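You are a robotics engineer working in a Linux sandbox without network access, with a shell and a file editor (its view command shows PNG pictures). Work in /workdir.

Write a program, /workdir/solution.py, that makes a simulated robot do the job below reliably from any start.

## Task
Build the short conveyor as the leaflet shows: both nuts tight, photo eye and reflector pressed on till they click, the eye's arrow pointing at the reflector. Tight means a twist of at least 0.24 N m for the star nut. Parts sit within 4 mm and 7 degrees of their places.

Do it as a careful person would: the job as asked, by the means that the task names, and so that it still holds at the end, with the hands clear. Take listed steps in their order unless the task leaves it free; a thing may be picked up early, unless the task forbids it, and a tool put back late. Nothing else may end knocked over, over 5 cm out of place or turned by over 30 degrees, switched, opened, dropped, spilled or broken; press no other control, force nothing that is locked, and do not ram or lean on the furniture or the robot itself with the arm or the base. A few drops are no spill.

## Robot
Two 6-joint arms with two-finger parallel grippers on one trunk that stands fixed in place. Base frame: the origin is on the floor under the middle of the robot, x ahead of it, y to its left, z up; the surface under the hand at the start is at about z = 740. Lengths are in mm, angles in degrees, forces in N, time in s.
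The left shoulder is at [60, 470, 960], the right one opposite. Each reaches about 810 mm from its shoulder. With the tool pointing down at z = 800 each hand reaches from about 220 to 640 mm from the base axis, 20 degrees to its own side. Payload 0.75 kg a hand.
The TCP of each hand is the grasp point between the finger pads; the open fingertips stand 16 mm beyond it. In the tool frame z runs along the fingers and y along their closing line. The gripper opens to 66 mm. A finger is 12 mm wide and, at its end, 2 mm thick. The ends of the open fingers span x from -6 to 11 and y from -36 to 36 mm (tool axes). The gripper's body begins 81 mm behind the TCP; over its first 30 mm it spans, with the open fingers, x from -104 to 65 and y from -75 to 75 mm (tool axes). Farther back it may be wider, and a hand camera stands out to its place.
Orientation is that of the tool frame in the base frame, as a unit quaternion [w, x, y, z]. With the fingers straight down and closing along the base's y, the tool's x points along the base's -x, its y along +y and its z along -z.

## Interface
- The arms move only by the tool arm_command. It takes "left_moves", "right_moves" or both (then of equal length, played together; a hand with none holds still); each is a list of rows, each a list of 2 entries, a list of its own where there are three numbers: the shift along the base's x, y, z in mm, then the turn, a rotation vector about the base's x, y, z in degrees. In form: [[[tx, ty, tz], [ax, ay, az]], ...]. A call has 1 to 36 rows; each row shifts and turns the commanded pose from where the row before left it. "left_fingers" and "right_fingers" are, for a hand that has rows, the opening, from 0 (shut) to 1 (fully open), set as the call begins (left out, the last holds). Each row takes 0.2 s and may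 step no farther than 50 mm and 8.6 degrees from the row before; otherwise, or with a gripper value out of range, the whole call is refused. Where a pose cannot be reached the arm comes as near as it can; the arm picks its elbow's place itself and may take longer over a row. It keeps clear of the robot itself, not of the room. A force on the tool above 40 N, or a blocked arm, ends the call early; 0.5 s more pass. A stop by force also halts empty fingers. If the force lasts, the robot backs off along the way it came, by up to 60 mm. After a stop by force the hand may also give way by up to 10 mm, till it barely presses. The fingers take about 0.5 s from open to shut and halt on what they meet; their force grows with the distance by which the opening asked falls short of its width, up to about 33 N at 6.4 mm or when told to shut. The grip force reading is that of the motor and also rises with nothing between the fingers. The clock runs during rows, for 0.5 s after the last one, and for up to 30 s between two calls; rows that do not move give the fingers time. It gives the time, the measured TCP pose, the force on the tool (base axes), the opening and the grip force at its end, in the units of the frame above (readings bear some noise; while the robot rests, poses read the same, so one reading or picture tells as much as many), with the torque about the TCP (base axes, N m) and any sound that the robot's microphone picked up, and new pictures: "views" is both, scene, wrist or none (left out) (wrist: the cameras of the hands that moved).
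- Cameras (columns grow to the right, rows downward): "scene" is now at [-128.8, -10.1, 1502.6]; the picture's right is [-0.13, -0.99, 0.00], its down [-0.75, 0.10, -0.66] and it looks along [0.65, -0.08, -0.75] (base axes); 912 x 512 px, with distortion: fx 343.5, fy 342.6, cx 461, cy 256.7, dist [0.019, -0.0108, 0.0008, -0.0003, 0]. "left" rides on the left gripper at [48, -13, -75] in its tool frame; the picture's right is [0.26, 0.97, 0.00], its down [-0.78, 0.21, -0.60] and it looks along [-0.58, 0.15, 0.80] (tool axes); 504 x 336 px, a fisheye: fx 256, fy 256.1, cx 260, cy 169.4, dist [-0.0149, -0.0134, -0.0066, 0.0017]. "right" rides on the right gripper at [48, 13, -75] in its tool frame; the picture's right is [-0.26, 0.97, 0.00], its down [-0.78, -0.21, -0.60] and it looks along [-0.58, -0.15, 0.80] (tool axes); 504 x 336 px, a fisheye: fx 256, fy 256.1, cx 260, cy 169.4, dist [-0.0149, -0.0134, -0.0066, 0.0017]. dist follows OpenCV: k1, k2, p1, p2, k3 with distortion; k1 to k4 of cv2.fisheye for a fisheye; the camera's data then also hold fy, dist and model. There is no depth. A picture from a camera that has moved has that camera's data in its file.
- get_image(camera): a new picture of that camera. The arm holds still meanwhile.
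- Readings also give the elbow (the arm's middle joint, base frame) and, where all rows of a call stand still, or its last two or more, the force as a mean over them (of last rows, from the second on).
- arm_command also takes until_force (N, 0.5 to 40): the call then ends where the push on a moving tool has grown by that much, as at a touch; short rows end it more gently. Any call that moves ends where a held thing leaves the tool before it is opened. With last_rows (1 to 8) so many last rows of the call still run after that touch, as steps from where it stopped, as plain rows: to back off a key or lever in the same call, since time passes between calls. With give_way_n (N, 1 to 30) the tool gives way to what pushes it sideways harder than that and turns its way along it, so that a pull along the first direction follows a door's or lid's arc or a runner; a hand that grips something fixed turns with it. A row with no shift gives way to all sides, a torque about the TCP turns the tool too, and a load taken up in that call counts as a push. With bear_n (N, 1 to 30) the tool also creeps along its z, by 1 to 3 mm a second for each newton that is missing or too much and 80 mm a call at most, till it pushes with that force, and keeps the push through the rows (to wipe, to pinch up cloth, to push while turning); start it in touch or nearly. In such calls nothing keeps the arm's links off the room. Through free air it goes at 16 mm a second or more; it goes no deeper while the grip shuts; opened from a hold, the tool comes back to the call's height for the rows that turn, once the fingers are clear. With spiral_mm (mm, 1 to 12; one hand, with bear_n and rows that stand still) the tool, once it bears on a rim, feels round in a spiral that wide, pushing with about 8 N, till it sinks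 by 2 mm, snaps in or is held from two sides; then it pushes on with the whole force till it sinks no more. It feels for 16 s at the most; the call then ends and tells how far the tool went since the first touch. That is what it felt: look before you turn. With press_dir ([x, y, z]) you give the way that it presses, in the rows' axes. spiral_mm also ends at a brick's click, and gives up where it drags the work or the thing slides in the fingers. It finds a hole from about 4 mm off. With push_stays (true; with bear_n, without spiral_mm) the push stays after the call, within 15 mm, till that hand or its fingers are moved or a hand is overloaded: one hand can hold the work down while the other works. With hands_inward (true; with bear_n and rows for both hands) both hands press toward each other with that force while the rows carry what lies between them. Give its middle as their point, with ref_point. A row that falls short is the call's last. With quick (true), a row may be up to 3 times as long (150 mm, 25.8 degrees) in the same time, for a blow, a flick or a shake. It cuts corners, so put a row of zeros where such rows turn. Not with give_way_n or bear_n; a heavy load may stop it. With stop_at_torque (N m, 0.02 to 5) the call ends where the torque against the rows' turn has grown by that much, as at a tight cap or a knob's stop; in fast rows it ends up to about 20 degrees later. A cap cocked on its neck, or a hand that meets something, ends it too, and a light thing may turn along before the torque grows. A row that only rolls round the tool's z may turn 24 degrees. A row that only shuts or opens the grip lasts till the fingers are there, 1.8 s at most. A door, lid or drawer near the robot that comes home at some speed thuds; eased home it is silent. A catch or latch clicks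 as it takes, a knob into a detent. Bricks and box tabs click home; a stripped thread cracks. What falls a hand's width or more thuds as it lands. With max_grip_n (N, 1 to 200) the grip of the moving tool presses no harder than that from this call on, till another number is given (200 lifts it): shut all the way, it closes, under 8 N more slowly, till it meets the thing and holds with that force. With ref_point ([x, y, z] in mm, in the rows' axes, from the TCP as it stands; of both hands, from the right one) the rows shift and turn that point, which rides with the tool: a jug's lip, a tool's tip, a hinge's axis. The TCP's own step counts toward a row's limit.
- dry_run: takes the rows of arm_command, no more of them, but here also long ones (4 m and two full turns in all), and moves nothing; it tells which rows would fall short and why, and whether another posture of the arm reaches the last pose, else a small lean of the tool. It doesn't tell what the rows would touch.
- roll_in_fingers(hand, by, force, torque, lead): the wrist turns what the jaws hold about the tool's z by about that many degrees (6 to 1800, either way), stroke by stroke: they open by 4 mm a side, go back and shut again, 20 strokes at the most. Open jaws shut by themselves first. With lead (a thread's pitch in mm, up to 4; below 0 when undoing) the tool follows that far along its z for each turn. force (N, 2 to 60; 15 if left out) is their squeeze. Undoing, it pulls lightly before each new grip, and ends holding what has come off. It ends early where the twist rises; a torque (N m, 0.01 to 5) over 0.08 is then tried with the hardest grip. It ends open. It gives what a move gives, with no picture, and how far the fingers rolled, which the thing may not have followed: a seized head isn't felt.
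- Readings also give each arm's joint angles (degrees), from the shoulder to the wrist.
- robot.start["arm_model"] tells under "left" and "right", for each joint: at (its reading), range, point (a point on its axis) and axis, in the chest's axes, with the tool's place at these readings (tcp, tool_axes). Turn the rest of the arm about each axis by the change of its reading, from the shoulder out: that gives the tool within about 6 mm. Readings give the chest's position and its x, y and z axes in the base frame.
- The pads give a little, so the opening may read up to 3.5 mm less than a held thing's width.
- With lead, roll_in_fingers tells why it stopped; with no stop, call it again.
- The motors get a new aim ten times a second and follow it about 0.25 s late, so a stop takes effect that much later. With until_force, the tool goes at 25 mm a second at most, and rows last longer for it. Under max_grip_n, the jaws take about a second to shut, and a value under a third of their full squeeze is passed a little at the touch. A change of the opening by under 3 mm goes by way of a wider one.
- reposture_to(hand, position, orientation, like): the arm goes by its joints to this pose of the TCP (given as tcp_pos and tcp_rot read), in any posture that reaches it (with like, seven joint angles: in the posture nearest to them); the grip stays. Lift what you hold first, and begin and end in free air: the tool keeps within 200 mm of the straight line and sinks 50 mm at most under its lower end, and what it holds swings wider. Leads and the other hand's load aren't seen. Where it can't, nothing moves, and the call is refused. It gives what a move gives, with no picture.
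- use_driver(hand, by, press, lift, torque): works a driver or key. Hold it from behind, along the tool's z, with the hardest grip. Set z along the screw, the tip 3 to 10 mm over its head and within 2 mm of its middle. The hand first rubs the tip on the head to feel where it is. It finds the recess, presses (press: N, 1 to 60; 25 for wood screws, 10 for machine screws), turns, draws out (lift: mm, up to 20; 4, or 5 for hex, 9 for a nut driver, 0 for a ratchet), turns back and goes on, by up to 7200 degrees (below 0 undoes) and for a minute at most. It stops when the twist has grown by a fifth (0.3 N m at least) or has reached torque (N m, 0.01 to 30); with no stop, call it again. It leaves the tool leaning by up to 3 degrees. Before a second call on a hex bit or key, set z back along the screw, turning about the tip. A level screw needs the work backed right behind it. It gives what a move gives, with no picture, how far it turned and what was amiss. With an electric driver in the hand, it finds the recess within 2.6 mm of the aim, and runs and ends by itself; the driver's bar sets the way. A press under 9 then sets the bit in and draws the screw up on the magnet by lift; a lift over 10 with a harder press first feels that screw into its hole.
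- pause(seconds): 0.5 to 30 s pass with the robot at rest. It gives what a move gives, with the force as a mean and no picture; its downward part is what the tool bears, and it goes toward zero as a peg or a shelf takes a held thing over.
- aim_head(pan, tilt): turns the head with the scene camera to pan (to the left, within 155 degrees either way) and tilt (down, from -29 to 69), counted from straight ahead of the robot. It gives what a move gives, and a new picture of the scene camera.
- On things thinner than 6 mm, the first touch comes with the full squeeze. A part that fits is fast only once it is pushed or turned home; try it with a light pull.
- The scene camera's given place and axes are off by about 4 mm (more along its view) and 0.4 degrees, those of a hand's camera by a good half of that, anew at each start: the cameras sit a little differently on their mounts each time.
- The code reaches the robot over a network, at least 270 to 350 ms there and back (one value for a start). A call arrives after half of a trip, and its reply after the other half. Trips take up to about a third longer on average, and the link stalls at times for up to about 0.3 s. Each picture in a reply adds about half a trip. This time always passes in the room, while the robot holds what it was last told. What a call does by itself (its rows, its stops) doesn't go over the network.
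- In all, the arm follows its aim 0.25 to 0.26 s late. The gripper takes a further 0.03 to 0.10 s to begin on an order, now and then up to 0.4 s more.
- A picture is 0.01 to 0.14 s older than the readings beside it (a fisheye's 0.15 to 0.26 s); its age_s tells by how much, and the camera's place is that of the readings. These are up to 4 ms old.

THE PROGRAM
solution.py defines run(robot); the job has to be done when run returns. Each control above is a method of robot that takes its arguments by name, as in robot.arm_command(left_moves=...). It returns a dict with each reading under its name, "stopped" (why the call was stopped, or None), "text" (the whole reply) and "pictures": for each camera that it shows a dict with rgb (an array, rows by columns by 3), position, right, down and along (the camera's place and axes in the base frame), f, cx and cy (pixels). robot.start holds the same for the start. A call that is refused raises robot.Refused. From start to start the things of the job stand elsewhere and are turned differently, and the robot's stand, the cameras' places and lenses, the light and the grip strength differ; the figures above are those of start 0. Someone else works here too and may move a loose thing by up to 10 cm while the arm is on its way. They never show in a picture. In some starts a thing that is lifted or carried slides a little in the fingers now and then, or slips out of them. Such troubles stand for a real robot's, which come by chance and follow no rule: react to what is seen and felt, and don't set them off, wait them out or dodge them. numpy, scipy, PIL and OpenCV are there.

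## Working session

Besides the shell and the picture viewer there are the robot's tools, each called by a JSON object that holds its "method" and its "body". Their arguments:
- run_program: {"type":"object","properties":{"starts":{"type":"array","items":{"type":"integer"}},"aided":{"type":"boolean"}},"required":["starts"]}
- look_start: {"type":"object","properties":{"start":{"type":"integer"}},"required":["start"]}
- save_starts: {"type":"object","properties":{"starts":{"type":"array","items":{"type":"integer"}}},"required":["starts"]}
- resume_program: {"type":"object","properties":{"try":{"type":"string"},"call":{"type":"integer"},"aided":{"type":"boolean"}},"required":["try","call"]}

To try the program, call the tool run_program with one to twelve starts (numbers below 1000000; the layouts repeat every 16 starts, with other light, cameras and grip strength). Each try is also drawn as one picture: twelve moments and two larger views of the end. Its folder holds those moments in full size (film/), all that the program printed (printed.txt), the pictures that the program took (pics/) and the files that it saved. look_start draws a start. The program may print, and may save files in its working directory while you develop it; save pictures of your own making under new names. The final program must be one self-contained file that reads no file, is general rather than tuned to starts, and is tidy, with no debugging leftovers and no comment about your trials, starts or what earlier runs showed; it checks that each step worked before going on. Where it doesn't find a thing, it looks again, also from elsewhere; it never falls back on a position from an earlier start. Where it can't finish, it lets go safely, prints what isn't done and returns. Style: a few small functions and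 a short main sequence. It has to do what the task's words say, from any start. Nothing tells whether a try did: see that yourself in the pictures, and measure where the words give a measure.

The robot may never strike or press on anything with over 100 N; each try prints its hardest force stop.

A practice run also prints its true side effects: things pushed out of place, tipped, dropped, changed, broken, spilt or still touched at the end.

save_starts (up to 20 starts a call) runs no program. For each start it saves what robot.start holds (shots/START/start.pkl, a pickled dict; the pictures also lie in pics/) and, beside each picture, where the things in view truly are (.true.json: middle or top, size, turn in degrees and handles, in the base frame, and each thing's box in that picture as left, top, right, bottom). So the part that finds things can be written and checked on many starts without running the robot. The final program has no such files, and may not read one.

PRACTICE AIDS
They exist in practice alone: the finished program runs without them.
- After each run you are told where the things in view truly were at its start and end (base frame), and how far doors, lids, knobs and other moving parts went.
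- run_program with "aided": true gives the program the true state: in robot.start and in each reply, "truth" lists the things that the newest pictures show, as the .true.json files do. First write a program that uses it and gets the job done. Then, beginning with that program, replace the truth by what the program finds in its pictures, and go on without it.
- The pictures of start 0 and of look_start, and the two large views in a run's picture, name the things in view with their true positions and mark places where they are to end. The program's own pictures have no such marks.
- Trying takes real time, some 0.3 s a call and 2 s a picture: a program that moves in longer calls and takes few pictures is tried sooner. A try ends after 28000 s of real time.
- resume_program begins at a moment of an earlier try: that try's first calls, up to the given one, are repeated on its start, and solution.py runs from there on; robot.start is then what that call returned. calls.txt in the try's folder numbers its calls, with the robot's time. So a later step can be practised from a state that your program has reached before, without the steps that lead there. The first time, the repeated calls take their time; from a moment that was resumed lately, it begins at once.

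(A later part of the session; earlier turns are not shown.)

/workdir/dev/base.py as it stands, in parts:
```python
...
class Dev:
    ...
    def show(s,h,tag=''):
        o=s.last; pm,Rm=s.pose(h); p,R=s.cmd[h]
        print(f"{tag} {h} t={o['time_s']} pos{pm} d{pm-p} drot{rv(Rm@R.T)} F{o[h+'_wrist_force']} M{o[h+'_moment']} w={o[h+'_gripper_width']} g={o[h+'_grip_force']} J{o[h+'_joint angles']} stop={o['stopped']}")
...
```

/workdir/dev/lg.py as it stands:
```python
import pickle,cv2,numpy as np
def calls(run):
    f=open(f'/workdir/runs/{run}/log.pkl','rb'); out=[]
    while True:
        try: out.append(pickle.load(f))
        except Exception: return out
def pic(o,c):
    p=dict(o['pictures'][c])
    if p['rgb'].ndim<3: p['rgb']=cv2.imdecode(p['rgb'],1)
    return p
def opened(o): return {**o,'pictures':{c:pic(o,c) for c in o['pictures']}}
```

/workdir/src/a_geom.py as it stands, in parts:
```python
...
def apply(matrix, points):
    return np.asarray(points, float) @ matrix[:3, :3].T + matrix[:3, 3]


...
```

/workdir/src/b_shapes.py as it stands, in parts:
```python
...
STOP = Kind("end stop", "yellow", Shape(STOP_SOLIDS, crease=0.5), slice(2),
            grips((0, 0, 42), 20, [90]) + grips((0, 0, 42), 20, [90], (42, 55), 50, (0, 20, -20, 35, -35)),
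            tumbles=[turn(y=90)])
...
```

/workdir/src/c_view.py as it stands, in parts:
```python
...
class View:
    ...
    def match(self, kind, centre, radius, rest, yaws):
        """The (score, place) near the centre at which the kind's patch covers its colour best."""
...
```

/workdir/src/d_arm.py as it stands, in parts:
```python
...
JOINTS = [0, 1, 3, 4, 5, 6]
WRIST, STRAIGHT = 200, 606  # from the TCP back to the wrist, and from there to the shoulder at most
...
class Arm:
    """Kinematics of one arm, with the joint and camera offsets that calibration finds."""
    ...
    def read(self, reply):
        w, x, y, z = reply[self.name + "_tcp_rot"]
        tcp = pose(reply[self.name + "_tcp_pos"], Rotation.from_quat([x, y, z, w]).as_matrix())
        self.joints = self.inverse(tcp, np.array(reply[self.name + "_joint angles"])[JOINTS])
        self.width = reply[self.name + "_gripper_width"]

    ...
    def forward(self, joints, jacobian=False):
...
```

```bash
cd /workdir && cat > dev/show.sh <<'E'
#!/bin/bash
# show.sh run from to  (call numbers)
awk -v a=$2 -v b=$3 '{ if (match($0,/#[0-9]+/)) n=substr($0,RSTART+1,RLENGTH-1)+0; if (n>=a && n<=b) print }' /workdir/runs/$1/dev.txt | sed -E 's/ +/ /g; s/\[ /[/g; s/ \]/]/g; s/stopped in row/STOP/; s/\(the readings are.*//; s/; the commanded pose is.*//' | grep -v '^ ~ #[0-9]* STOP' | cut -c1-${4:-150}
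E
chmod +x dev/show.sh; dev/show.sh 011_start0 214 236; echo; dev/show.sh 011_start1 183 190
```

```text
 . #214 z66 err [-1. 0.2 -2.6 0.1 -0.4 -0.2] F [4. -2. 5.] w 66.0 
 . #215 z48 err [-1.2 -1.1 -1.2 -0.4 -0.1 0.1] F [-4. 2. 5.] w 66.0 
 . #216 z38 err [-1. -0.1 -1.7 0. 0.5 0.2] F [-16. 6. 5.] w 66.0 
 . #217 z38 err [-0.7 -0.2 -0.7 -0.1 0. -0.1] F [19. -7. -6.] w 66.0 
 <pick plan(4.6 left g5 [530.7 266.7 778.4 86.8 10.] None)
 >fit #218 t549 seat1 
 >line_up #218 t549 [-114. 0. 43. 0. 42.] 34
 >outlook #218 t549 [527.7 2.2 838. 83. 43.]
 <outlook [527.7 82.2 868. 83. 43.]
 >travel #218 t549 left [527.7 82.2 868. 83. 43.]
 . #219 z98 err [-3.7 -0.1 -6.3 0.3 0.8 -0.5] F [-1. 0. -12.] w 47.5 
 . #220 z128 err [0.1 -0.5 0.2 -0.2 0.3 0.3] F [0. 1. 2.] w 47.5 
 >look_in_hand #220 t559
 fit 0221_0 0.96 [0. -0.1 0.1 -0.1 0. -0.2]
 fit 0221_1 0.79 [0.4 -0.1 3.2 -0. 0.7 -0.1]
 fit 0221_2 0.97 [-0.6 -0.1 -3.6 -0.1 0.1 -0.2]
 fit 0221_3 0.57 [-0.5 -0.2 -4.3 -0.1 -2.9 -0.3]
 T plain roller est-true [5.1 1. 0.6] yaw -179.4 true 0 tilt 90 [529. 78. 862.]
 >look_at_frame #221 t560 
 fit 0221_4 0.90 [1. 0.8 -0.4 -0.1 0.1 0.1]
 fit 0221_5 0.90 [0.7 1.1 -4.6 -0. 0.3 0.]
 fit 0221_6 0.39 [0.8 -0.3 -0.5 -0.1 0.1 0.]
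 T frame est-true [5.2 -0.8 -0.4] yaw 179.8 true 179 tilt 0 [415. 3. 782.]
 <look_at_frame [420.1 2.2 739.6 179.8 0.1]
 >travel #221 t560 left [528.7 3.8 837.8 82.8 42.8]
 . #222 z113 err [-1.1 -2.4 1.5 -0.2 -0.1 -0.3] F [-14. 21. 0.] w 47.5 
 . #223 z98 err [1.6 2.2 1.3 -0.2 -0. 0.1] F [3. -4. 2.] w 47.5 
 >look_in_hand #223 t564
 fit 0224_0 0.86 [0.2 -0. -0.2 -0. 0.1 -0.1]
 fit 0224_1 0.85 [1. -0.1 3.4 -0. 0. -0.1]
 fit 0224_2 0.86 [-0.5 0. -3.9 -0. 0.1 -0.]
 fit 0224_3 0.52 [-0.6 -0.7 -2.7 -0. 0.9 0.]
 T plain roller est-true [4.8 0. 0.4] yaw -180.0 true -1 tilt 90 [531. 4. 831.]
 fit 0224_4 0.50 [-0.2 -0. -0.1 0. -0. -0.]
 . #225 z91 err [0.4 2. -1.5 0.1 0.2 0.4] F [-6. 8. 1.] w 47.5 
 . #226 z86 err [-0.9 1.1 -2.2 0.3 0.2 0.3] F [-11. 16. 2.] w 47.5 
 . #227 z83 err [-0.2 -0. -1.5 0. 0.3 -0.2] F [-14. 17. 1.] w 47.5 
 <line_up [528.4 4.3 788.8 82.7 42.8]
 >lower #227 t568 [528.4 4.3 788.8 82.7 42.8] 34
 . #228 z76 err [-0.4 -0.6 -1.2 -0.5 -0.3 0.] F [4. -4. 2.] w 47.5 
 . #229 z69 err [-2.1 1.3 -4. 0.4 0.7 -0.2] F [-13. 19. 2.] w 47.5 
 . #230 z62 err [-0.3 0.9 -1.8 0.2 0.1 0.1] F [-13. 16. 3.] w 47.5 
 . #231 z56 err [2.3 -1.1 4.9 -0.4 -0.8 -0.1] F [-6. 7. 4.] w 47.5 
 . #232 z56 err [2.3 -1. 4.5 -0.5 -0.7 0.] F [-4. 7. 6.] w 47.5 
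 ~ #233 the left tool went since the first touch: [0.1, -0.1, 0.0] | STOP 4 (left hand): the force on the tool passed its limit at 40 N 
 !lower the plain roller doesn't go in
 !fit the plain roller doesn't go in
 !carry the plain roller doesn't go in
 !step the plain roller doesn't go in
>clear_hands #233 t578
 >put_down #233 t578 [295. 360. 740. 0. 0.]
 >travel #233 t578 left [294.9 357.5 778.5 -90.3 10.2]
 !travel STOP 4 (left hand): the force on the tool passed its limit at 40 N 
 !put_down STOP 4 (left hand): the force on the tool passed its limit at 40 N 
 !clear_hands STOP 4 (left hand): the force on the tool passed its limit at 40 N 
Traceback (most recent call last):
 File "solution.py", line 1307, in run
 builder.step()
 ~~~~~~~~~~~~^^
 File "solution.py", line 1396, in _step2
 return _step(self)
 File "solution.py", line 1363, in g
 try: r=f(self,*a,**k)
 ~^^^^^^^^^^^^^
 File "solution.py", line 1283, in step
 return self.carry(layout.nearest(layout.parts, seat, way), seat, way)
 ~~~~~~~~~~^^^^^^^^^^^^^^^^^^^^^^^^^^^^^^^^^^^^^^^^^^^^^^^^^^^^
 File "solution.py", line 1363, in g
 try: r=f(self,*a,**k)
 ~^^^^^^^^^^^^^
 File "solution.py", line 1276, in carry
 self.fit(seat, plan.grip)
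 ~~~~~~~~^^^^^^^^^^^^^^^^^
 File "solution.py", line 1363, in g
 try: r=f(self,*a,**k)
 ~^^^^^^^^^^^^^
 File "solution.py", line 1235, in fit
 self.lower(goal, free + 3)
 ~~~~~~~~~~^^^^^^^^^^^^^^^^
 File "solution.py", line 1363, in g
 try: r=f(self,*a,**k)
 ~^^^^^^^^^^^^^
 File "solution.py", line 1217, in lower
 raise Trouble(f"the {self.load.part.kind.name} doesn't go in")
<run_path>.Trouble: the plain roller doesn't go in

During handling of the above exception, another exception occurred:

Traceback (most recent call last):
 File "solution.py", line 1416, in run
 try: _run(_R[0])
 ~~~~^^^^^^^
 File "solution.py", line 1311, in run
 builder.clear_hands()
 ~~~~~~~~~~~~~~~~~~~^^
 File "solution.py", line 1363, in g
 try: r=f(self,*a,**k)
 ~^^^^^^^^^^^^^
 File "solution.py", line 1295, in clear_hands
 self.put_down(self.layout.free_spot(self.load))
 ~~~~~~~~~~~~~^^^^^^^^^^^^^^^^^^^^^^^^^^^^^^^^^^
 File "solution.py", line 1363, in g
 try: r=f(self,*a,**k)
 ~^^^^^^^^^^^^^
 File "solution.py", line 1168, in put_down
 self.travel(arm, load.tool_for(shift(z=30) @ spot))
 ~~~~~~~~~~~^^^^^^^^^^^^^^^^^^^^^^^^^^^^^^^^^^^^^^^^
 File "solution.py", line 1363, in g
 try: r=f(self,*a,**k)
 ~^^^^^^^^^^^^^
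 File "solution.py", line 1087, in travel
 self.hands.move(arm, up, speed=20)
 ~~~~~~~~~~~~~~~^^^^^^^^^^^^^^^^^^^
 File "solution.py", line 1382, in _move2
 r=_move(self,arm,*goals,**k); log(' '*_depth[0]+f'. #{_R[0].n} z{goals[-1][2,3]-BENCH:.0f} err',step_between(goals[-1],arm.tool),'F',np.array(r[arm.n
 File "solution.py", line 659, in move
 return self.send({arm: arm.commands(goals, speed)}, **options)
 ~~~~~~~~~^^^^^^^^^^^^^^^^^^^^^^^^^^^^^^^^^^^^^^^^^^^^^^
 File "solution.py", line 655, in send
 raise Trouble(stopped)
<run_path>.Trouble: STOP 4 (left hand): the force on the tool passed its limit at 40 N 


 . #183 z84 err [1.4 -0.5 1.9 -0.3 -0.5 -0.1] F [-7. 8. 3.] w 47.3 
 . #184 z99 err [-1.8 3.1 -15.2 1.5 0.8 -0.5] F [3. -4. -17.] w 47.3 
 >look_in_hand #184 t492
 fit 0185_0 0.87 [0. -0. 0.1 0. 0.1 0.]
 fit 0185_1 0.53 [0.1 -0.3 0.6 -0.2 -0.7 -1.]
 fit 0185_2 0.86 [-0.6 0. -3.6 -0. 0.1 0.]
 fit 0185_3 0.41 [-0.9 -0.4 -3.3 -0. -1.8 -0.1]
 T plain roller est-true [2.8 -0.4 2.] yaw 178.8 true 3 tilt 89 [516. 7. 816.]
 fit 0185_4 0.73 [-0. -0. 0. -0. -0. -0.]
 . #186 z92 err [0.3 0.1 -3.4 0. 0.3 0.3] F [6. -9. -16.] w 47.3 
 !line_up STOP 1 (left hand): the force on the tool passed its limit at 40 N 
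 !fit STOP 1 (left hand): the force on the tool passed its limit at 40 N 
 !carry STOP 1 (left hand): the force on the tool passed its limit at 40 N 
 !step STOP 1 (left hand): the force on the tool passed its limit at 40 N 
>clear_hands #187 t497
 >put_down #187 t497 [320. 360. 740. 0. 0.]
 >travel #187 t497 left [320.1 361.1 778.3 89.8 10.1]
 !travel STOP 5 (left hand): the force on the tool passed its limit at 40 N 
 !put_down STOP 5 (left hand): the force on the tool passed its limit at 40 N 
 !clear_hands STOP 5 (left hand): the force on the tool passed its limit at 40 N 
Traceback (most recent call last):
 File "solution.py", line 1307, in run
 builder.step()
 ~~~~~~~~~~~~^^
 File "solution.py", line 1396, in _step2
 return _step(self)
 File "solution.py", line 1363, in g
 try: r=f(self,*a,**k)
 ~^^^^^^^^^^^^^
 File "solution.py", line 1283, in step
 return self.carry(layout.nearest(layout.parts, seat, way), seat, way)
 ~~~~~~~~~~^^^^^^^^^^^^^^^^^^^^^^^^^^^^^^^^^^^^^^^^^^^^^^^^^^^^
 File "solution.py", line 1363, in g
 try: r=f(self,*a,**k)
 ~^^^^^^^^^^^^^
 File "solution.py", line 1276, in carry
 self.fit(seat, plan.grip)
 ~~~~~~~~^^^^^^^^^^^^^^^^^
 File "solution.py", line 1363, in g
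 try: r=f(self,*a,**k)
 ~^^^^^^^^^^^^^
 File "solution.py", line 1223, in fit
 goal = self.line_up(target, free + 3)
 File "solution.py", line 1363, in g
 try: r=f(self,*a,**k)
 ~^^^^^^^^^^^^^
 File "solution.py", line 1200, in line_up
 self.hands.move(arm, shift(z=height + above) @ goal, speed=8)
 ~~~~~~~~~~~~~~~^^^^^^^^^^^^^^^^^^^^^^^^^^^^^^^^^^^^^^^^^^^^^^
 File "solution.py", line 1382, in _move2
 r=_move(self,arm,*goals,**k); log(' '*_depth[0]+f'. #{_R[0].n} z{goals[-1][2,3]-BENCH:.0f} err',step_between(goals[-1],arm.tool),'F',np.array(r[arm.n
 File "solution.py", line 659, in move
 return self.send({arm: arm.commands(goals, speed)}, **options)
 ~~~~~~~~~^^^^^^^^^^^^^^^^^^^^^^^^^^^^^^^^^^^^^^^^^^^^^^
 File "solution.py", line 655, in send
 raise Trouble(stopped)
<run_path>.Trouble: STOP 1 (left hand): the force on the tool passed its limit at 40 N 

During handling of the above exception, another exception occurred:

Traceback (most recent call last):
 File "solution.py", line 1416, in run
 try: _run(_R[0])
 ~~~~^^^^^^^
 File "solution.py", line 1311, in run
 builder.clear_hands()
 ~~~~~~~~~~~~~~~~~~~^^
 File "solution.py", line 1363, in g
 try: r=f(self,*a,**k)
 ~^^^^^^^^^^^^^
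 File "solution.py", line 1295, in clear_hands
 self.put_down(self.layout.free_spot(self.load))
 ~~~~~~~~~~~~~^^^^^^^^^^^^^^^^^^^^^^^^^^^^^^^^^^
 File "solution.py", line 1363, in g
 try: r=f(self,*a,**k)
 ~^^^^^^^^^^^^^
 File "solution.py", line 1168, in put_down
 self.travel(arm, load.tool_for(shift(z=30) @ spot))
 ~~~~~~~~~~~^^^^^^^^^^^^^^^^^^^^^^^^^^^^^^^^^^^^^^^^
 File "solution.py", line 1363, in g
 try: r=f(self,*a,**k)
 ~^^^^^^^^^^^^^
 File "solution.py", line 1087, in travel
 self.hands.move(arm, up, speed=20)
 ~~~~~~~~~~~~~~~^^^^^^^^^^^^^^^^^^^
 File "solution.py", line 1382, in _move2
 r=_move(self,arm,*goals,**k); log(' '*_depth[0]+f'. #{_R[0].n} z{goals[-1][2,3]-BENCH:.0f} err',step_between(goals[-1],arm.tool),'F',np.array(r[arm.n
 File "solution.py", line 659, in move
 return self.send({arm: arm.commands(goals, speed)}, **options)
 ~~~~~~~~~^^^^^^^^^^^^^^^^^^^^^^^^^^^^^^^^^^^^^^^^^^^^^^
 File "solution.py", line 655, in send
 raise Trouble(stopped)
<run_path>.Trouble: STOP 5 (left hand): the force on the tool passed its limit at 40 N 
```

```bash
cd /workdir/dev && sed -i 's/| grep -v .^ ~ #\[0-9\]\* STOP./| grep -v "^ ~ #[0-9]* STOP" | grep -vE "^ (File|[~^]+|return|try:|self\\.|r=|raise|builder\\.|goal =)|^Traceback|^During|^$"/' show.sh && cat > t24.py <<'E'
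from sol import *
np.set_printoptions(precision=1)
D=[]
for run in sys.argv[1:]:
    C=calls(run); st=opened(C[0][4]); arms=[Arm(n,st) for n in('left','right')]
    for i,tag,name,kw,o in C[1:]:
        for a in arms:
            if a.name+'_moves' not in kw: continue
            a.read(o); T,J=a.forward(a.joints,True); s=np.linalg.norm(apply(T,(0,0,-WRIST))-a.shoulder)
            F=np.array(o[a.name+'_wrist_force']); M=np.array(o[a.name+'_moment']); tau=J[:3].T@F*57.3/1000+J[3:].T@M
            roller=45<a.width<49 and o[a.name+'_grip_force']>20
            D.append((s,np.linalg.norm(F),roller,np.linalg.norm((T[:3,3]-a.shoulder)[:2]),*tau))
            if o['stopped'] and a.name in o['stopped']: print(run[-2:],i,tag,'stretch %.0f'%s,'z %.0f'%(T[2,3]-740),F,tau,'rows',len(kw[a.name+'_moves']),o['stopped'][11:17],np.array(kw[a.name+'_moves'])[:5,0].round(0).tolist())
D=np.array(D)
for lo in range(380,600,20):
    m=(D[:,0]>=lo)&(D[:,0]<lo+20)
    for r in (0,1):
        k=m&(D[:,2]==r)
        if k.sum()>2: print(lo,r,k.sum(),'F max %.0f'%np.percentile(D[k,1],97),'r %.0f'%D[k,3].mean(),'tau',np.percentile(D[k,4:],3,axis=0),np.percentile(D[k,4:],97,axis=0))
E
python3 t24.py 011_start{0,1,2,4,5,7} | cut -c1-250
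```

```text
t0 233 lower stretch 546 z 62 [ 4.3 -8.2  1.7] [ 1.8 -2.6 -3.2 -0.3 -1.7  0. ] rows 4 row 4  [[0.0, 0.0, 0.0], [0.0, 0.0, 0.0], [0.0, 0.0, 0.0], [0.0, 0.0, 0.0]]
t0 234 travel stretch 547 z 62 [ 4.2 -6.6 -0.5] [ 0.8 -0.6 -1.7 -0.1 -0.9  0. ] rows 4 row 4  [[3.0, -3.0, 48.0], [0.0, -3.0, 24.0], [-1.0, 1.0, 17.0], [2.0, 4.0, 17.0]]
t1 187 look_in_hand stretch 539 z 87 [-1.7  3.3 -0.4] [-0.7  0.8  1.2 -0.   0.7 -0.1] rows 1 row 1  [[-2.0, 2.0, -6.0]]
t1 188 travel stretch 543 z 91 [ 5.8 -6.8 -0.3] [ 0.2 -0.7 -2.1 -0.3 -1.1  0. ] rows 5 row 5  [[1.0, -3.0, 27.0], [1.0, -3.0, 27.0], [-1.0, 1.0, 17.0], [-1.0, 1.0, 17.0], [2.0, 4.0, 17.0]]
t2 154 close_in stretch 584 z 41 [-20.   22.7  -2.9] [-0.7  6.6  8.5  0.3  5.5 -0. ] rows 5 row 5  [[4.0, -4.0, 34.0], [1.0, 2.0, -0.0], [1.0, 3.0, 0.0], [1.0, 2.0, -0.0], [1.0, 2.0, -0.0]]
t2 243 look_in_hand stretch 541 z 86 [ 1.2 -3.  -2.5] [ 0.9  1.2  0.1  0.1 -0.5 -0.1] rows 2 row 2  [[-4.0, -1.0, -1.0], [0.0, -1.0, 4.0]]
t2 244 travel stretch 545 z 90 [ 4.  -3.  -1.8] [-0.4  0.5 -0.7 -0.3 -0.6 -0.1] rows 4 row 4  [[2.0, -3.0, 26.0], [2.0, -3.0, 26.0], [-1.0, 1.0, 15.0], [-1.0, 1.0, 15.0]]
t5 209 look_in_hand stretch 550 z 80 [ 2.5 -4.4 -1.4] [ 0.8  0.4 -0.6 -0.2 -0.6 -0.2] rows 1 row 1  [[-1.0, -6.0, 45.0]]
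t5 210 travel stretch 554 z 86 [ 1.2 -0.7 -2.2] [-0.2  1.3  0.5 -0.1  0.  -0.1] rows 3 row 3  [[2.0, -3.0, 26.0], [2.0, -3.0, 26.0], [-1.0, 1.0, 15.0]]
t7 233 lower stretch 537 z 43 [-2.7  0.6  1.4] [ 0.9 -0.3  0.3  0.   0.3 -0.1] rows 4 row 4  [[0.0, 0.0, 0.0], [0.0, 0.0, 0.0], [0.0, 0.0, 0.0], [0.0, 0.0, 0.0]]
380 0 31 F max 21 r 421 tau [-1.9 -2.1 -4.  -0.9 -2.7 -0.3] [0.7 4.  4.9 0.2 3.2 0.1]
400 0 87 F max 21 r 428 tau [-2.7 -3.5 -5.  -1.4 -3.2 -0.4] [1.1 4.  6.2 0.3 2.9 0.1]
420 0 63 F max 24 r 432 tau [-2.3 -3.2 -4.8 -1.1 -3.8 -0.3] [0.6 4.6 6.3 0.1 3.  0.1]
440 0 63 F max 22 r 461 tau [-1.6 -4.  -5.6 -0.5 -3.6 -0.3] [0.6 3.8 5.2 0.4 3.  0.1]
460 0 88 F max 19 r 482 tau [-1.2 -3.8 -4.9 -0.4 -3.2 -0.1] [1.1 4.5 6.1 0.4 3.2 0.1]
480 0 101 F max 27 r 497 tau [-1.  -5.7 -5.6 -0.3 -3.6 -0.1] [0.7 4.5 6.2 0.4 3.5 0.1]
480 1 7 F max 17 r 560 tau [-1.6 -2.8 -4.4 -0.1 -2.5 -0. ] [0.4 5.  4.9 0.6 2.7 0.1]
500 0 247 F max 22 r 521 tau [-1.3 -3.4 -5.1 -0.4 -3.6 -0.1] [0.9 4.2 5.8 0.4 3.7 0.1]
500 1 10 F max 17 r 606 tau [-1.  -1.6 -1.3 -0.2 -0.3 -0.1] [0.7 8.  5.  0.8 2.3 0.1]
520 0 271 F max 25 r 555 tau [-1.7 -3.1 -5.7 -0.5 -4.  -0.1] [1.2 4.7 6.8 0.4 4.2 0.3]
520 1 14 F max 24 r 632 tau [-2.  -1.6 -1.3 -0.2 -0.3 -0.1] [ 0.8 10.   6.4  1.1  3.7  0.1]
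540 0 127 F max 29 r 556 tau [-1.2 -3.5 -5.4 -0.5 -4.8 -0.1] [1.4 5.1 6.7 0.3 4.5 0.2]
540 1 44 F max 25 r 657 tau [-2.8 -3.4 -2.6 -0.5 -1.7 -0.1] [1.8 9.2 6.1 0.7 3.7 0.1]
560 0 15 F max 31 r 565 tau [-2.2 -5.1 -6.4 -0.3 -5.4 -0.1] [2.6 4.2 5.9 0.4 4.2 0.4]
580 0 23 F max 30 r 592 tau [-1.5 -3.8 -3.9 -0.2 -2.6 -0. ] [0.9 5.1 7.1 0.3 5.6 0.1]
```

```bash
cd /workdir/dev && python3 - <<'E'
from sol import *
np.set_printoptions(precision=1)
for run,rng in(('011_start1',range(181,189)),('011_start5',range(203,211)),('011_start2',range(238,245))):
    C=calls(run)
    for n in rng:
        _,tag,name,kw,o=C[n]; R=np.array(kw['left_moves'])
        t=[t for t in o['truth'] if t['name']=='plain roller' and abs(t['centre'][1])<150]
        print(n,len(R),R[:,0].sum(0),'|',np.array(o['left_tcp_pos']),np.array(o['left_joint angles'])[JOINTS],np.array(o['left_wrist_force']),o['left_moment'],bool(o['stopped']),[(x['centre'],x['yaw']) for x in t])
    print()
E
python3 ov.py 011_start1 185_[04] 011_start0 224_[04]
```

```text
181 1 [ 1.4  0.7 -7.2] | [515.1   6.1 829.4] [ 53.5  50.6  65.2 -46.7  38.4 -13.1] [ 2.1 -3.1  1.9] [0.22, 0.2, 0.28] False [([518.0, 4.0, 822.0], 1.0)]
182 1 [-2.6 -2.3 -4.9] | [514.8   5.8 825. ] [ 53.5  50.9  65.5 -47.4  37.8 -12. ] [ 0.7 -1.1  2.9] [0.2, 0.16, 0.25] False [([518.0, 4.0, 818.0], 0.0)]
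183 1 [ 2.2 -3.5  3.2] | [515.9   5.1 824.3] [ 53.6  51.2  65.5 -48.6  37.4 -11.1] [-6.8  8.5  2.7] [0.23, 0.16, 0.24] False [([519.0, 3.0, 817.0], 0.0)]
184 1 [ 0.9 -2.4 43.4] | [512.8   8.9 822.2] [ 53.6  51.   65.4 -46.2  39.  -14.3] [  2.8  -4.  -17.1] [-0.12, -0.09, -0.22] False [([516.0, 7.0, 815.0], 3.0)]
185 1 [0. 0. 0.] | [513.    8.8 823.2] [ 53.6  51.   65.3 -46.2  39.  -14.4] [  3.8  -3.7 -16.9] [-0.12, -0.13, -0.2] False [([516.0, 7.0, 816.0], 3.0)]
186 2 [ 1.5 -4.   9.5] | [514.8   5.8 827.1] [ 53.6  50.9  65.  -46.8  38.6 -12.8] [  6.3  -9.  -16.5] [0.21, 0.17, 0.27] False [([518.0, 4.0, 821.0], 1.0)]
187 1 [-2.1  2.3 -6.4] | [514.6   3.8 827.3] [ 53.6  50.8  65.6 -47.8  37.4 -11.8] [-1.7  3.3 -0.4] [0.11, -0.09, -0.04] True [([518.0, 2.0, 821.0], -1.0)]
188 5 [  3.3  -0.1 105.5] | [510.6  10.2 830.8] [ 53.7  50.6  63.6 -42.9  42.4 -17.9] [ 5.8 -6.8 -0.3] [0.2, 0.19, 0.21] True [([513.0, 8.0, 824.0], 6.0)]

203 4 [  2.  -80.9 -18.5] | [521.3  -3.9 850.1] [ 53.4  50.6  60.9 -42.7  40.3 -16.9] [-13.   18.5  -1. ] [-0.13, -0.18, -0.19] False [([524.0, -2.0, 846.0], -1.0)]
204 1 [  1.9   5.2 -21. ] | [523.   -2.3 833.5] [ 53.3  52.3  60.9 -44.2  39.4 -14.4] [ 2.2 -2.8  1.8] [0.21, 0.17, 0.3] False [([525.0, 0.0, 829.0], 0.0)]
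205 1 [0. 0. 0.] | [523.   -2.2 833. ] [ 53.2  52.3  61.  -44.3  39.3 -14.3] [ 1.9 -3.3  1.6] [0.22, 0.19, 0.26] False [([526.0, 0.0, 829.0], 0.0)]
206 1 [-0.8 -7.3 -0.7] | [522.5  -5.6 828.3] [ 53.4  53.2  60.  -43.7  39.3 -14.9] [-11.9  17.8   1.5] [-0.03, -0.07, -0.11] False [([525.0, -3.0, 824.0], 0.0)]
207 1 [-0.2  2.5 -7.7] | [522.   -6.  826.1] [ 53.4  53.2  60.8 -44.8  38.3 -13.5] [ 2.7 -3.8  1.3] [0.19, 0.17, 0.31] False [([525.0, -4.0, 822.0], -1.0)]
208 1 [ 4.9  0.7 -0.4] | [524.3  -3.  820.6] [ 53.2  53.7  60.8 -45.3  38.3 -13.3] [-12.8  16.8   2.4] [0.12, 0.1, 0.17] False [([527.0, -1.0, 817.0], 0.0)]
209 1 [-1.5 -5.8 45.4] | [519.8  -3.5 820. ] [ 53.6  53.7  60.6 -44.5  39.5 -14.7] [ 2.5 -4.4 -1.4] [0.26, -0.05, 0.02] True [([522.0, -1.0, 816.0], 1.0)]
210 3 [ 3.7 -4.3 65.9] | [518.8  -1.4 825.8] [ 53.6  53.7  58.6 -41.3  42.7 -18.7] [ 1.2 -0.7 -2.2] [0.14, -0.09, -0.01] True [([521.0, 1.0, 821.0], 3.0)]

238 1 [-2.6 -2.7 -8. ] | [515.7  -3.6 832.1] [ 53.1  50.2  65.5 -44.7  34.5  -7.3] [ 1.  -1.4  1.1] [0.22, 0.2, 0.28] False [([529.0, 2.0, 824.0], -1.0)]
239 1 [ 0.2 -1.3 -2.8] | [513.4  -3.  824.6] [ 53.2  50.9  65.5 -44.8  34.6  -7.5] [-12.6  18.1   0.9] [-0.22, -0.12, -0.18] False [([527.0, 2.0, 816.0], 0.0)]
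240 1 [ 3.6 -0.6  0.6] | [513.7  -4.3 823.3] [ 53.2  51.2  65.1 -44.7  34.6  -7.4] [-12.6  16.9   2. ] [0.26, 0.13, 0.18] False [([527.0, 1.0, 815.0], 0.0)]
241 1 [ 3.9 -1.3 47. ] | [514.6  -2.1 824.8] [ 53.   51.1  64.7 -42.9  35.5  -9.7] [ 10.5 -15.3 -18.1] [-0.15, -0.09, -0.2] False [([527.0, 3.0, 816.0], 0.0)]
242 1 [0. 0. 0.] | [514.5  -1.8 825.2] [ 53.   51.   64.7 -42.7  35.6  -9.8] [  8.6 -12.4 -17.7] [-0.17, -0.13, -0.23] False [([527.0, 4.0, 816.0], 0.0)]
243 2 [-3.8 -2.2  3.5] | [514.2  -2.3 825.5] [ 53.   51.   64.6 -42.6  35.6  -9.6] [ 1.2 -3.  -2.5] [-0.01, -0.04, -0.11] True [([527.0, 3.0, 817.0], 0.0)]
244 4 [ 3.4 -3.7 81.2] | [510.2   2.  830.3] [ 53.   50.6  63.  -37.5  39.7 -16.1] [ 4.  -3.  -1.8] [0.05, -0.08, -0.08] True [([522.0, 8.0, 821.0], 4.0)]
```

View /workdir/runs/011_start1/film.png

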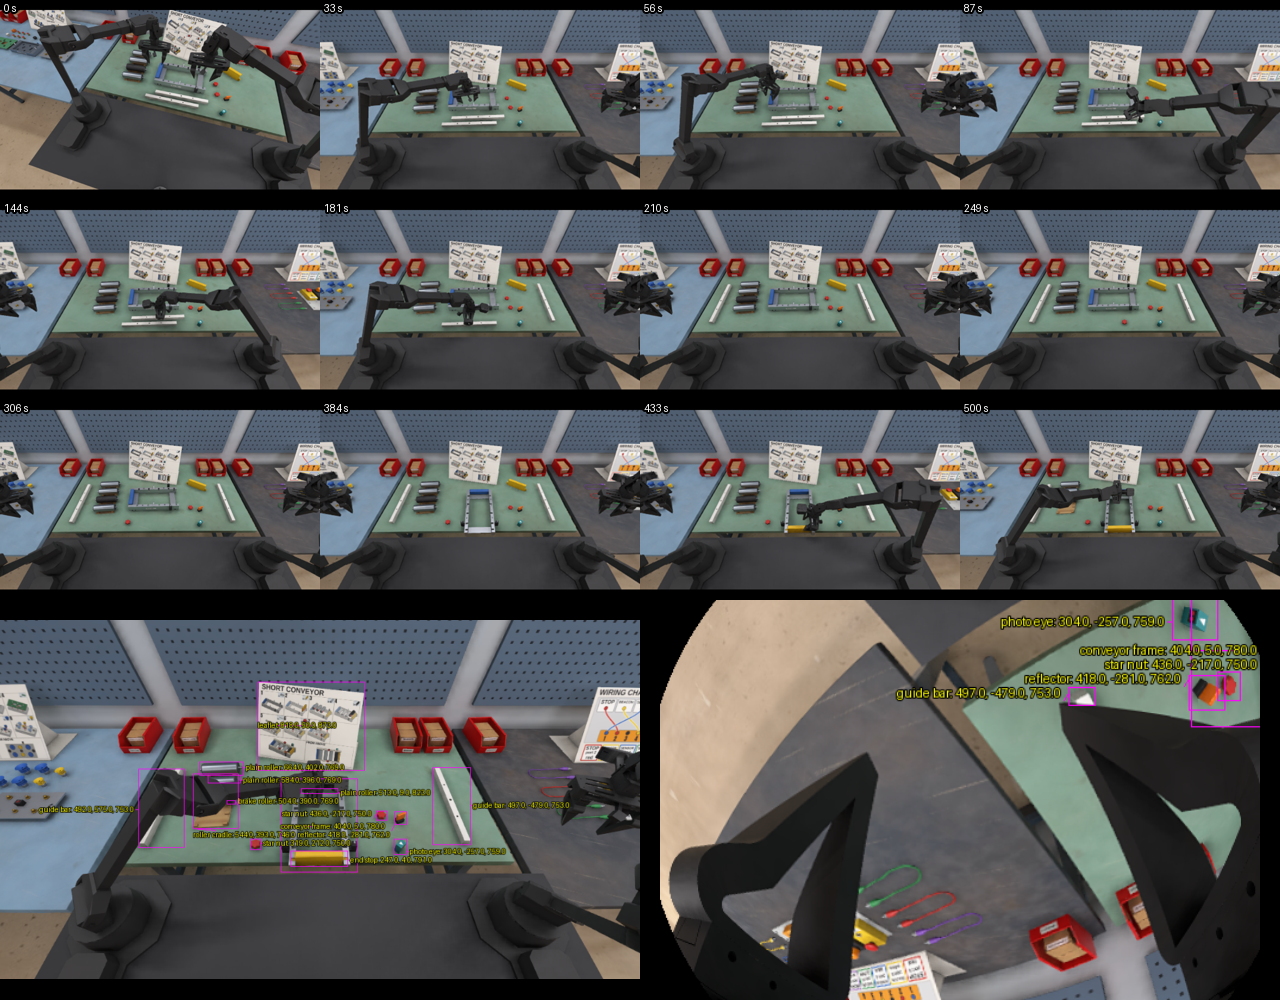

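```bash
cd /workdir/dev && cat > t25.py <<'E'
from sol import *
np.set_printoptions(precision=1)
for run in sys.argv[1:]:
    C=calls(run); st=opened(C[0][4]); a=Arm('left',st); prev=None
    for i,tag,name,kw,o in C[1:]:
        if 'left_moves' in kw and prev and 45<prev['left_gripper_width']<49 and prev['left_grip_force']>20:
            R=np.array(kw['left_moves'])[:,0].sum(0)
            if R[2]>18:
                a.read(prev); T=a.forward(a.joints); r=lambda p:np.linalg.norm((np.array(p)-a.shoulder)[:2])
                print(run[:3],run[-2:],i,tag,'r elbow %.0f wrist %.0f tcp %.0f'%(r(prev['left_elbow']),r(apply(T,(0,0,-200))),r(T[:3,3])),'cmd',R,'n',len(kw['left_moves']),'dz %.1f'%(o['left_tcp_pos'][2]-prev['left_tcp_pos'][2]),'dq2 %.1f'%(o['left_joint angles'][1]-prev['left_joint angles'][1]),np.array(o['left_wrist_force']),bool(o['stopped']),'dt %.1f'%(o['time_s']-prev['time_s']))
        prev=o
E
python3 t25.py 010_start0 011_start{0,1,2,5,7}; ./show.sh 011_start7 225 243 130
```

```text
010 t0 213 travel r elbow 249 wrist 502 tcp 511 cmd [  2.1   0.4 103.1] n 6 dz 89.8 dq2 -7.4 [ -0.7  -0.8 -12.3] False dt 3.1
010 t0 218 look_at_frame r elbow 264 wrist 524 tcp 637 cmd [ 0.7 -7.3 24.2] n 4 dz 0.1 dq2 0.1 [-4.7  7.5 -6.9] False dt 1.7
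010 t0 222 travel r elbow 264 wrist 526 tcp 640 cmd [ 1.9  1.  84.4] n 5 dz 69.2 dq2 -5.7 [  0.6   1.  -11.5] False dt 2.5
010 t0 223 travel r elbow 245 wrist 530 tcp 641 cmd [-301.9  568.7  143.6] n 31 dz 184.3 dq2 -80.6 [  0.9   0.1 -12.1] False dt 7.1
011 t0 219 travel r elbow 246 wrist 499 tcp 507 cmd [ 0.8  0.8 64.1] n 4 dz 53.4 dq2 -5.3 [ -1.3   0.4 -12.3] False dt 3.5
011 t0 220 travel r elbow 231 wrist 499 tcp 504 cmd [  -9.7 -190.8   19.4] n 27 dz 40.1 dq2 -1.0 [0.5 1.  1.8] False dt 6.6
011 t0 234 travel r elbow 276 wrist 546 tcp 663 cmd [  4.8  -0.6 105.5] n 4 dz -0.1 dq2 -0.4 [ 4.2 -6.6 -0.5] True dt 3.5
011 t1 175 travel r elbow 159 wrist 326 tcp 370 cmd [ 2.9  0.  64.1] n 4 dz 56.1 dq2 -9.1 [ -1.4  -0.3 -15.6] False dt 3.2
011 t1 176 travel r elbow 121 wrist 326 tcp 368 cmd [  89.5 -303.7   33.4] n 26 dz 38.0 dq2 23.4 [-12.   12.9   0.7] False dt 6.5
011 t1 184 look_in_hand r elbow 274 wrist 539 tcp 651 cmd [ 0.9 -2.4 43.4] n 1 dz -2.1 dq2 -0.2 [  2.8  -4.  -17.1] False dt 1.2
011 t1 188 travel r elbow 269 wrist 539 tcp 651 cmd [  3.3  -0.1 105.5] n 5 dz 3.5 dq2 -0.2 [ 5.8 -6.8 -0.3] True dt 3.6
011 t2 230 travel r elbow 254 wrist 511 tcp 539 cmd [-5.6  1.5 92. ] n 5 dz 81.5 dq2 -7.4 [  1.2  -0.6 -11.9] False dt 4.0
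011 t2 234 travel r elbow 253 wrist 510 tcp 630 cmd [ 4.6 -5.3 48.4] n 1 dz 10.1 dq2 -0.9 [  0.3   0.6 -13.7] False dt 1.7
011 t2 241 look_in_hand r elbow 272 wrist 540 tcp 656 cmd [ 3.9 -1.3 47. ] n 1 dz 1.5 dq2 -0.1 [ 10.5 -15.3 -18.1] False dt 1.0
011 t2 244 travel r elbow 270 wrist 541 tcp 655 cmd [ 3.4 -3.7 81.2] n 4 dz 4.8 dq2 -0.4 [ 4.  -3.  -1.8] True dt 3.9
011 t5 200 travel r elbow 247 wrist 492 tcp 498 cmd [ 7.5 -2.3 82.5] n 4 dz 51.9 dq2 -5.3 [  0.6   0.  -12.3] False dt 3.2
011 t5 201 travel r elbow 231 wrist 492 tcp 496 cmd [ -31.8 -295.9   26.9] n 28 dz 45.2 dq2 -0.7 [-10.8  12.7   0.7] False dt 6.8
011 t5 209 look_in_hand r elbow 278 wrist 550 tcp 663 cmd [-1.5 -5.8 45.4] n 1 dz -0.6 dq2 0.0 [ 2.5 -4.4 -1.4] True dt 1.6
011 t5 210 travel r elbow 277 wrist 550 tcp 660 cmd [ 3.7 -4.3 65.9] n 3 dz 5.8 dq2 0.0 [ 1.2 -0.7 -2.2] True dt 3.1
011 t7 217 travel r elbow 267 wrist 526 tcp 574 cmd [  1.4   0.4 115.3] n 5 dz 86.0 dq2 -8.0 [  0.3  -0.1 -11.7] False dt 4.2
011 t7 221 travel r elbow 253 wrist 509 tcp 624 cmd [ 4.5 -4.6 47. ] n 1 dz 12.2 dq2 -1.3 [  2.7  -4.  -11.7] False dt 1.7
 . #225 z91 err [1. -0.7 1.3 -0.1 -0.2 0.2] F [-11. 17. 1.] w 47.7 
 . #226 z86 err [1.2 -2.2 1.8 -0.2 -0.4 -0.2] F [-6. 6. 0.] w 47.7 
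 . #227 z83 err [0.6 -0.5 -0.4 0.1 -0.2 -0.2] F [0. -1. 3.] w 47.7 
 <line_up [515.1 2.6 788.9 83.7 43.]
 >lower #227 t571 [515.1 2.6 788.9 83.7 43.] 34
 . #228 z76 err [0.4 1.6 -1.4 0.3 -0.1 0.] F [1. -3. 3.] w 47.7 
 . #229 z69 err [0.4 1.3 1.1 -0.1 -0.1 0.3] F [-11. 14. 2.] w 47.7 
 . #230 z62 err [1.8 -0.9 1.1 0. -0.4 0.1] F [-9. 12. 4.] w 47.7 
 . #231 z56 err [2.5 -0.7 5.1 -0.2 -0.7 0.2] F [0. -2. 6.] w 47.7 
 . #232 z56 err [2.4 -0.7 4.7 -0.5 -0.5 0.1] F [-2. 0. 9.] w 47.7 
 . #234 z49 err [0.2 -0.4 1.6 0.5 0.2 -0.5] F [-14. 20. 1.] w 47.3 
 >let_go #234 t584 left 58
 . #236 z85 err [3.5 -3. 12.2 -1.6 -1. 0.3] F [11. -14. -7.] w 58.4 
 >check #236 t588 left plain roller[520.8 4.3 785. 179.7 41.8] seat1
 >look_at_frame #238 t590 
 fit 0238_0 0.90 [0.1 1.7 0.7 0. -0.4 -0.2]
 fit 0238_1 0.89 [-0.6 2.5 -3.7 0. -0.3 -0.2]
 fit 0238_2 0.31 [3.1 3. 2.6 0.1 -0.5 0.1]
 T frame est-true [2.4 1.4 2.7] yaw -179.6 true -179 tilt 1 [404. 4. 780.]
 <look_at_frame [406.7 5.4 740.7 -179.6 0.4]
 fit 0238_3 0.82 [-0. 0.3 -0.2 0. 0. 0.]
 T plain roller est-true [1.7 2.1 2.] yaw -179.6 true -179 tilt 90 [519. 4. 777.]
>survey #238 t590
 >travel #238 t590 left [200. 564. 1050. -160. 0.]
 . #239 z112 err [1.2 -2.2 8.7 -0.6 -0.4 0.2] F [6. -8. -7.] w 65.9 
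 . #240 z310 err [-2.5 -2.6 -6.8 -0.2 0.4 -0.5] F [-6. -3. -7.] w 65.9 
>step #241 t601
 >carry #241 t601 plain roller[217.2 -411.8 768.9 -0.3 0.] seat2 
 >pick #241 t601 plain roller[217.2 -411.8 768.9 -0.3 0.] seat2 
 >travel #241 t601 right [266. -394.8 853.4 94.8 31.5]
 . #242 z113 err [-0. 0.2 0.4 -0.3 -0.2 0.4] F [-9. -4. 2.] w 66.1 
 >look_at #242 t612 right plain roller[217.2 -411.8 768.9 -0.3 0.]
 fit 0243_0 0.11 [-0.1 -0. 0.1 0. 0. 0.1]
 fit 0243_1 0.07 [0. -0.1 -0. 0. -0. 0.1]
 fit 0243_2 0.33 [0. -0.1 0. -0. -0. -0.]
 !look_at the plain roller isn't where it was
 !pick the plain roller isn't where it was
 !carry the plain roller isn't where it was
 !step the plain roller isn't where it was
>clear_hands #243 t613
 >let_go #243 t613 right 66
```

```bash
cd /workdir/dev && grep -n "fit 00[01][0-9]" ../runs/011_start7/dev.txt | head -3; python3 - <<'E'
from lg import *
C=calls('011_start7'); print([(c[0],list(c[4]['pictures'])[0][0]) for c in C if c[4]['pictures']])
E
python3 ov.py 011_start7 g=1.3 10 238 g=1 s=0.72 241 011_start4 s=1.3 $(grep -B3 '!look_in_hand' ../runs/011_start4/dev.txt | grep -o 'fit [0-9]*' | head -1 | cut -c5-)_0; ./show.sh 011_start4 178 194 120 | grep -v "fit 0"
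```

```text
7: fit 0012_0 0.97 [-1.7 -0.6  0.2 -0.  -0.   0.1]
[(0, 's'), (2, 's'), (4, 'l'), (6, 'l'), (8, 'l'), (10, 'l'), (12, 'l'), (15, 'r'), (17, 'r'), (19, 'r'), (21, 'r'), (23, 'r'), (26, 'r'), (28, 'r'), (36, 'r'), (42, 's'), (45, 'l'), (48, 'l'), (59, 'l'), (66, 's'), (68, 'r'), (70, 'r'), (79, 'r'), (86, 's'), (88, 'r'), (90, 'r'), (100, 'r'), (106, 's'), (108, 'l'), (110, 'l'), (119, 'l'), (125, 's'), (128, 'l'), (135, 'r'), (146, 'l'), (149, 's'), (151, 'l'), (157, 'r'), (172, 'l'), (175, 's'), (177, 'r'), (179, 'r'), (187, 'r'), (191, 'r'), (203, 'r'), (205, 's'), (207, 'l'), (210, 'l'), (220, 'l'), (224, 'l'), (238, 'l'), (241, 's'), (243, 'r'), (247, 's'), (249, 'r'), (253, 's'), (255, 'r'), (259, 's'), (261, 'r'), (265, 's')]
 . #179 z108 err [-0.1 0.2 -1.5 0.2 -0. -0.2] F [3. 5. 4.] w 19.3 
 . #180 z103 err [0.2 0.7 -0.1 0.2 -0.2 -0.1] F [2. 3. 5.] w 19.3 
 . #181 z100 err [0.1 0.9 0.3 0.3 -0.1 -0.1] F [1. 0. 7.] w 19.3 
 <line_up [223.1 -5.5 811.3 -89.3 0.8]
 >lower #181 t499 [223.1 -5.5 811.3 -89.3 0.8] 29
 . #182 z95 err [0.4 2.4 3.8 0.6 -0.2 -0.1] F [-0. -2. 10.] w 19.3 
 . #183 z95 err [0.8 1.2 0.5 0.6 0.1 0.1] F [2. 7. 9.] w 19.6 
 . #184 z89 err [0.4 -1.4 -2. -0.3 0.2 -0.] F [1. -1. 7.] w 19.6 
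 . #185 z83 err [0.5 -1.2 2.9 -0.3 0. -0.1] F [-0. -4. 13.] w 19.4 
 . #186 z83 err [0.3 -0.5 -4. -0.4 0. 0.] F [3. 2. 9.] w 19.7 
 . #187 z77 err [0.3 -0.5 1.3 -0.4 -0. 0.] F [4. 7. 14.] w 19.3 
 . #188 z71 err [0.2 -0.5 6.9 0.1 -0.3 -0.] F [3. 0. 27.] w 19.3 
 . #189 z71 err [0.4 -0. 6.9 0.4 -0.1 0.] F [-1. -8. 35.] w 19.3 
 !lower the end stop doesn't go in
 !fit the end stop doesn't go in
 !carry the end stop doesn't go in
 !step the end stop doesn't go in
>clear_hands #190 t525
 >put_down #190 t525 [370. -210. 740. 90. 0.]
 >travel #190 t525 right [368. -211.2 817.1 179.9 0.9]
 . #191 z152 err [3.3 -6. -9.6 -1.5 -0. 0.] F [-1. -2. -11.] w 19.3 
 . #192 z152 err [0.2 -0.8 -0.1 -0. 0.1 0.4] F [14. 12. -4.] w 19.3 
 . #193 z77 err [0.5 -0.1 2.8 0. -0.1 -0.7] F [3. 2. 5.] w 19.3 
 >look_in_hand #193 t534
 !look_in_hand the end stop is not in the hand
 !put_down the end stop is not in the hand
 !clear_hands the end stop is not in the hand
<run_path>.Trouble: the end stop doesn't go in
<run_path>.Trouble: the end stop is not in the hand
```

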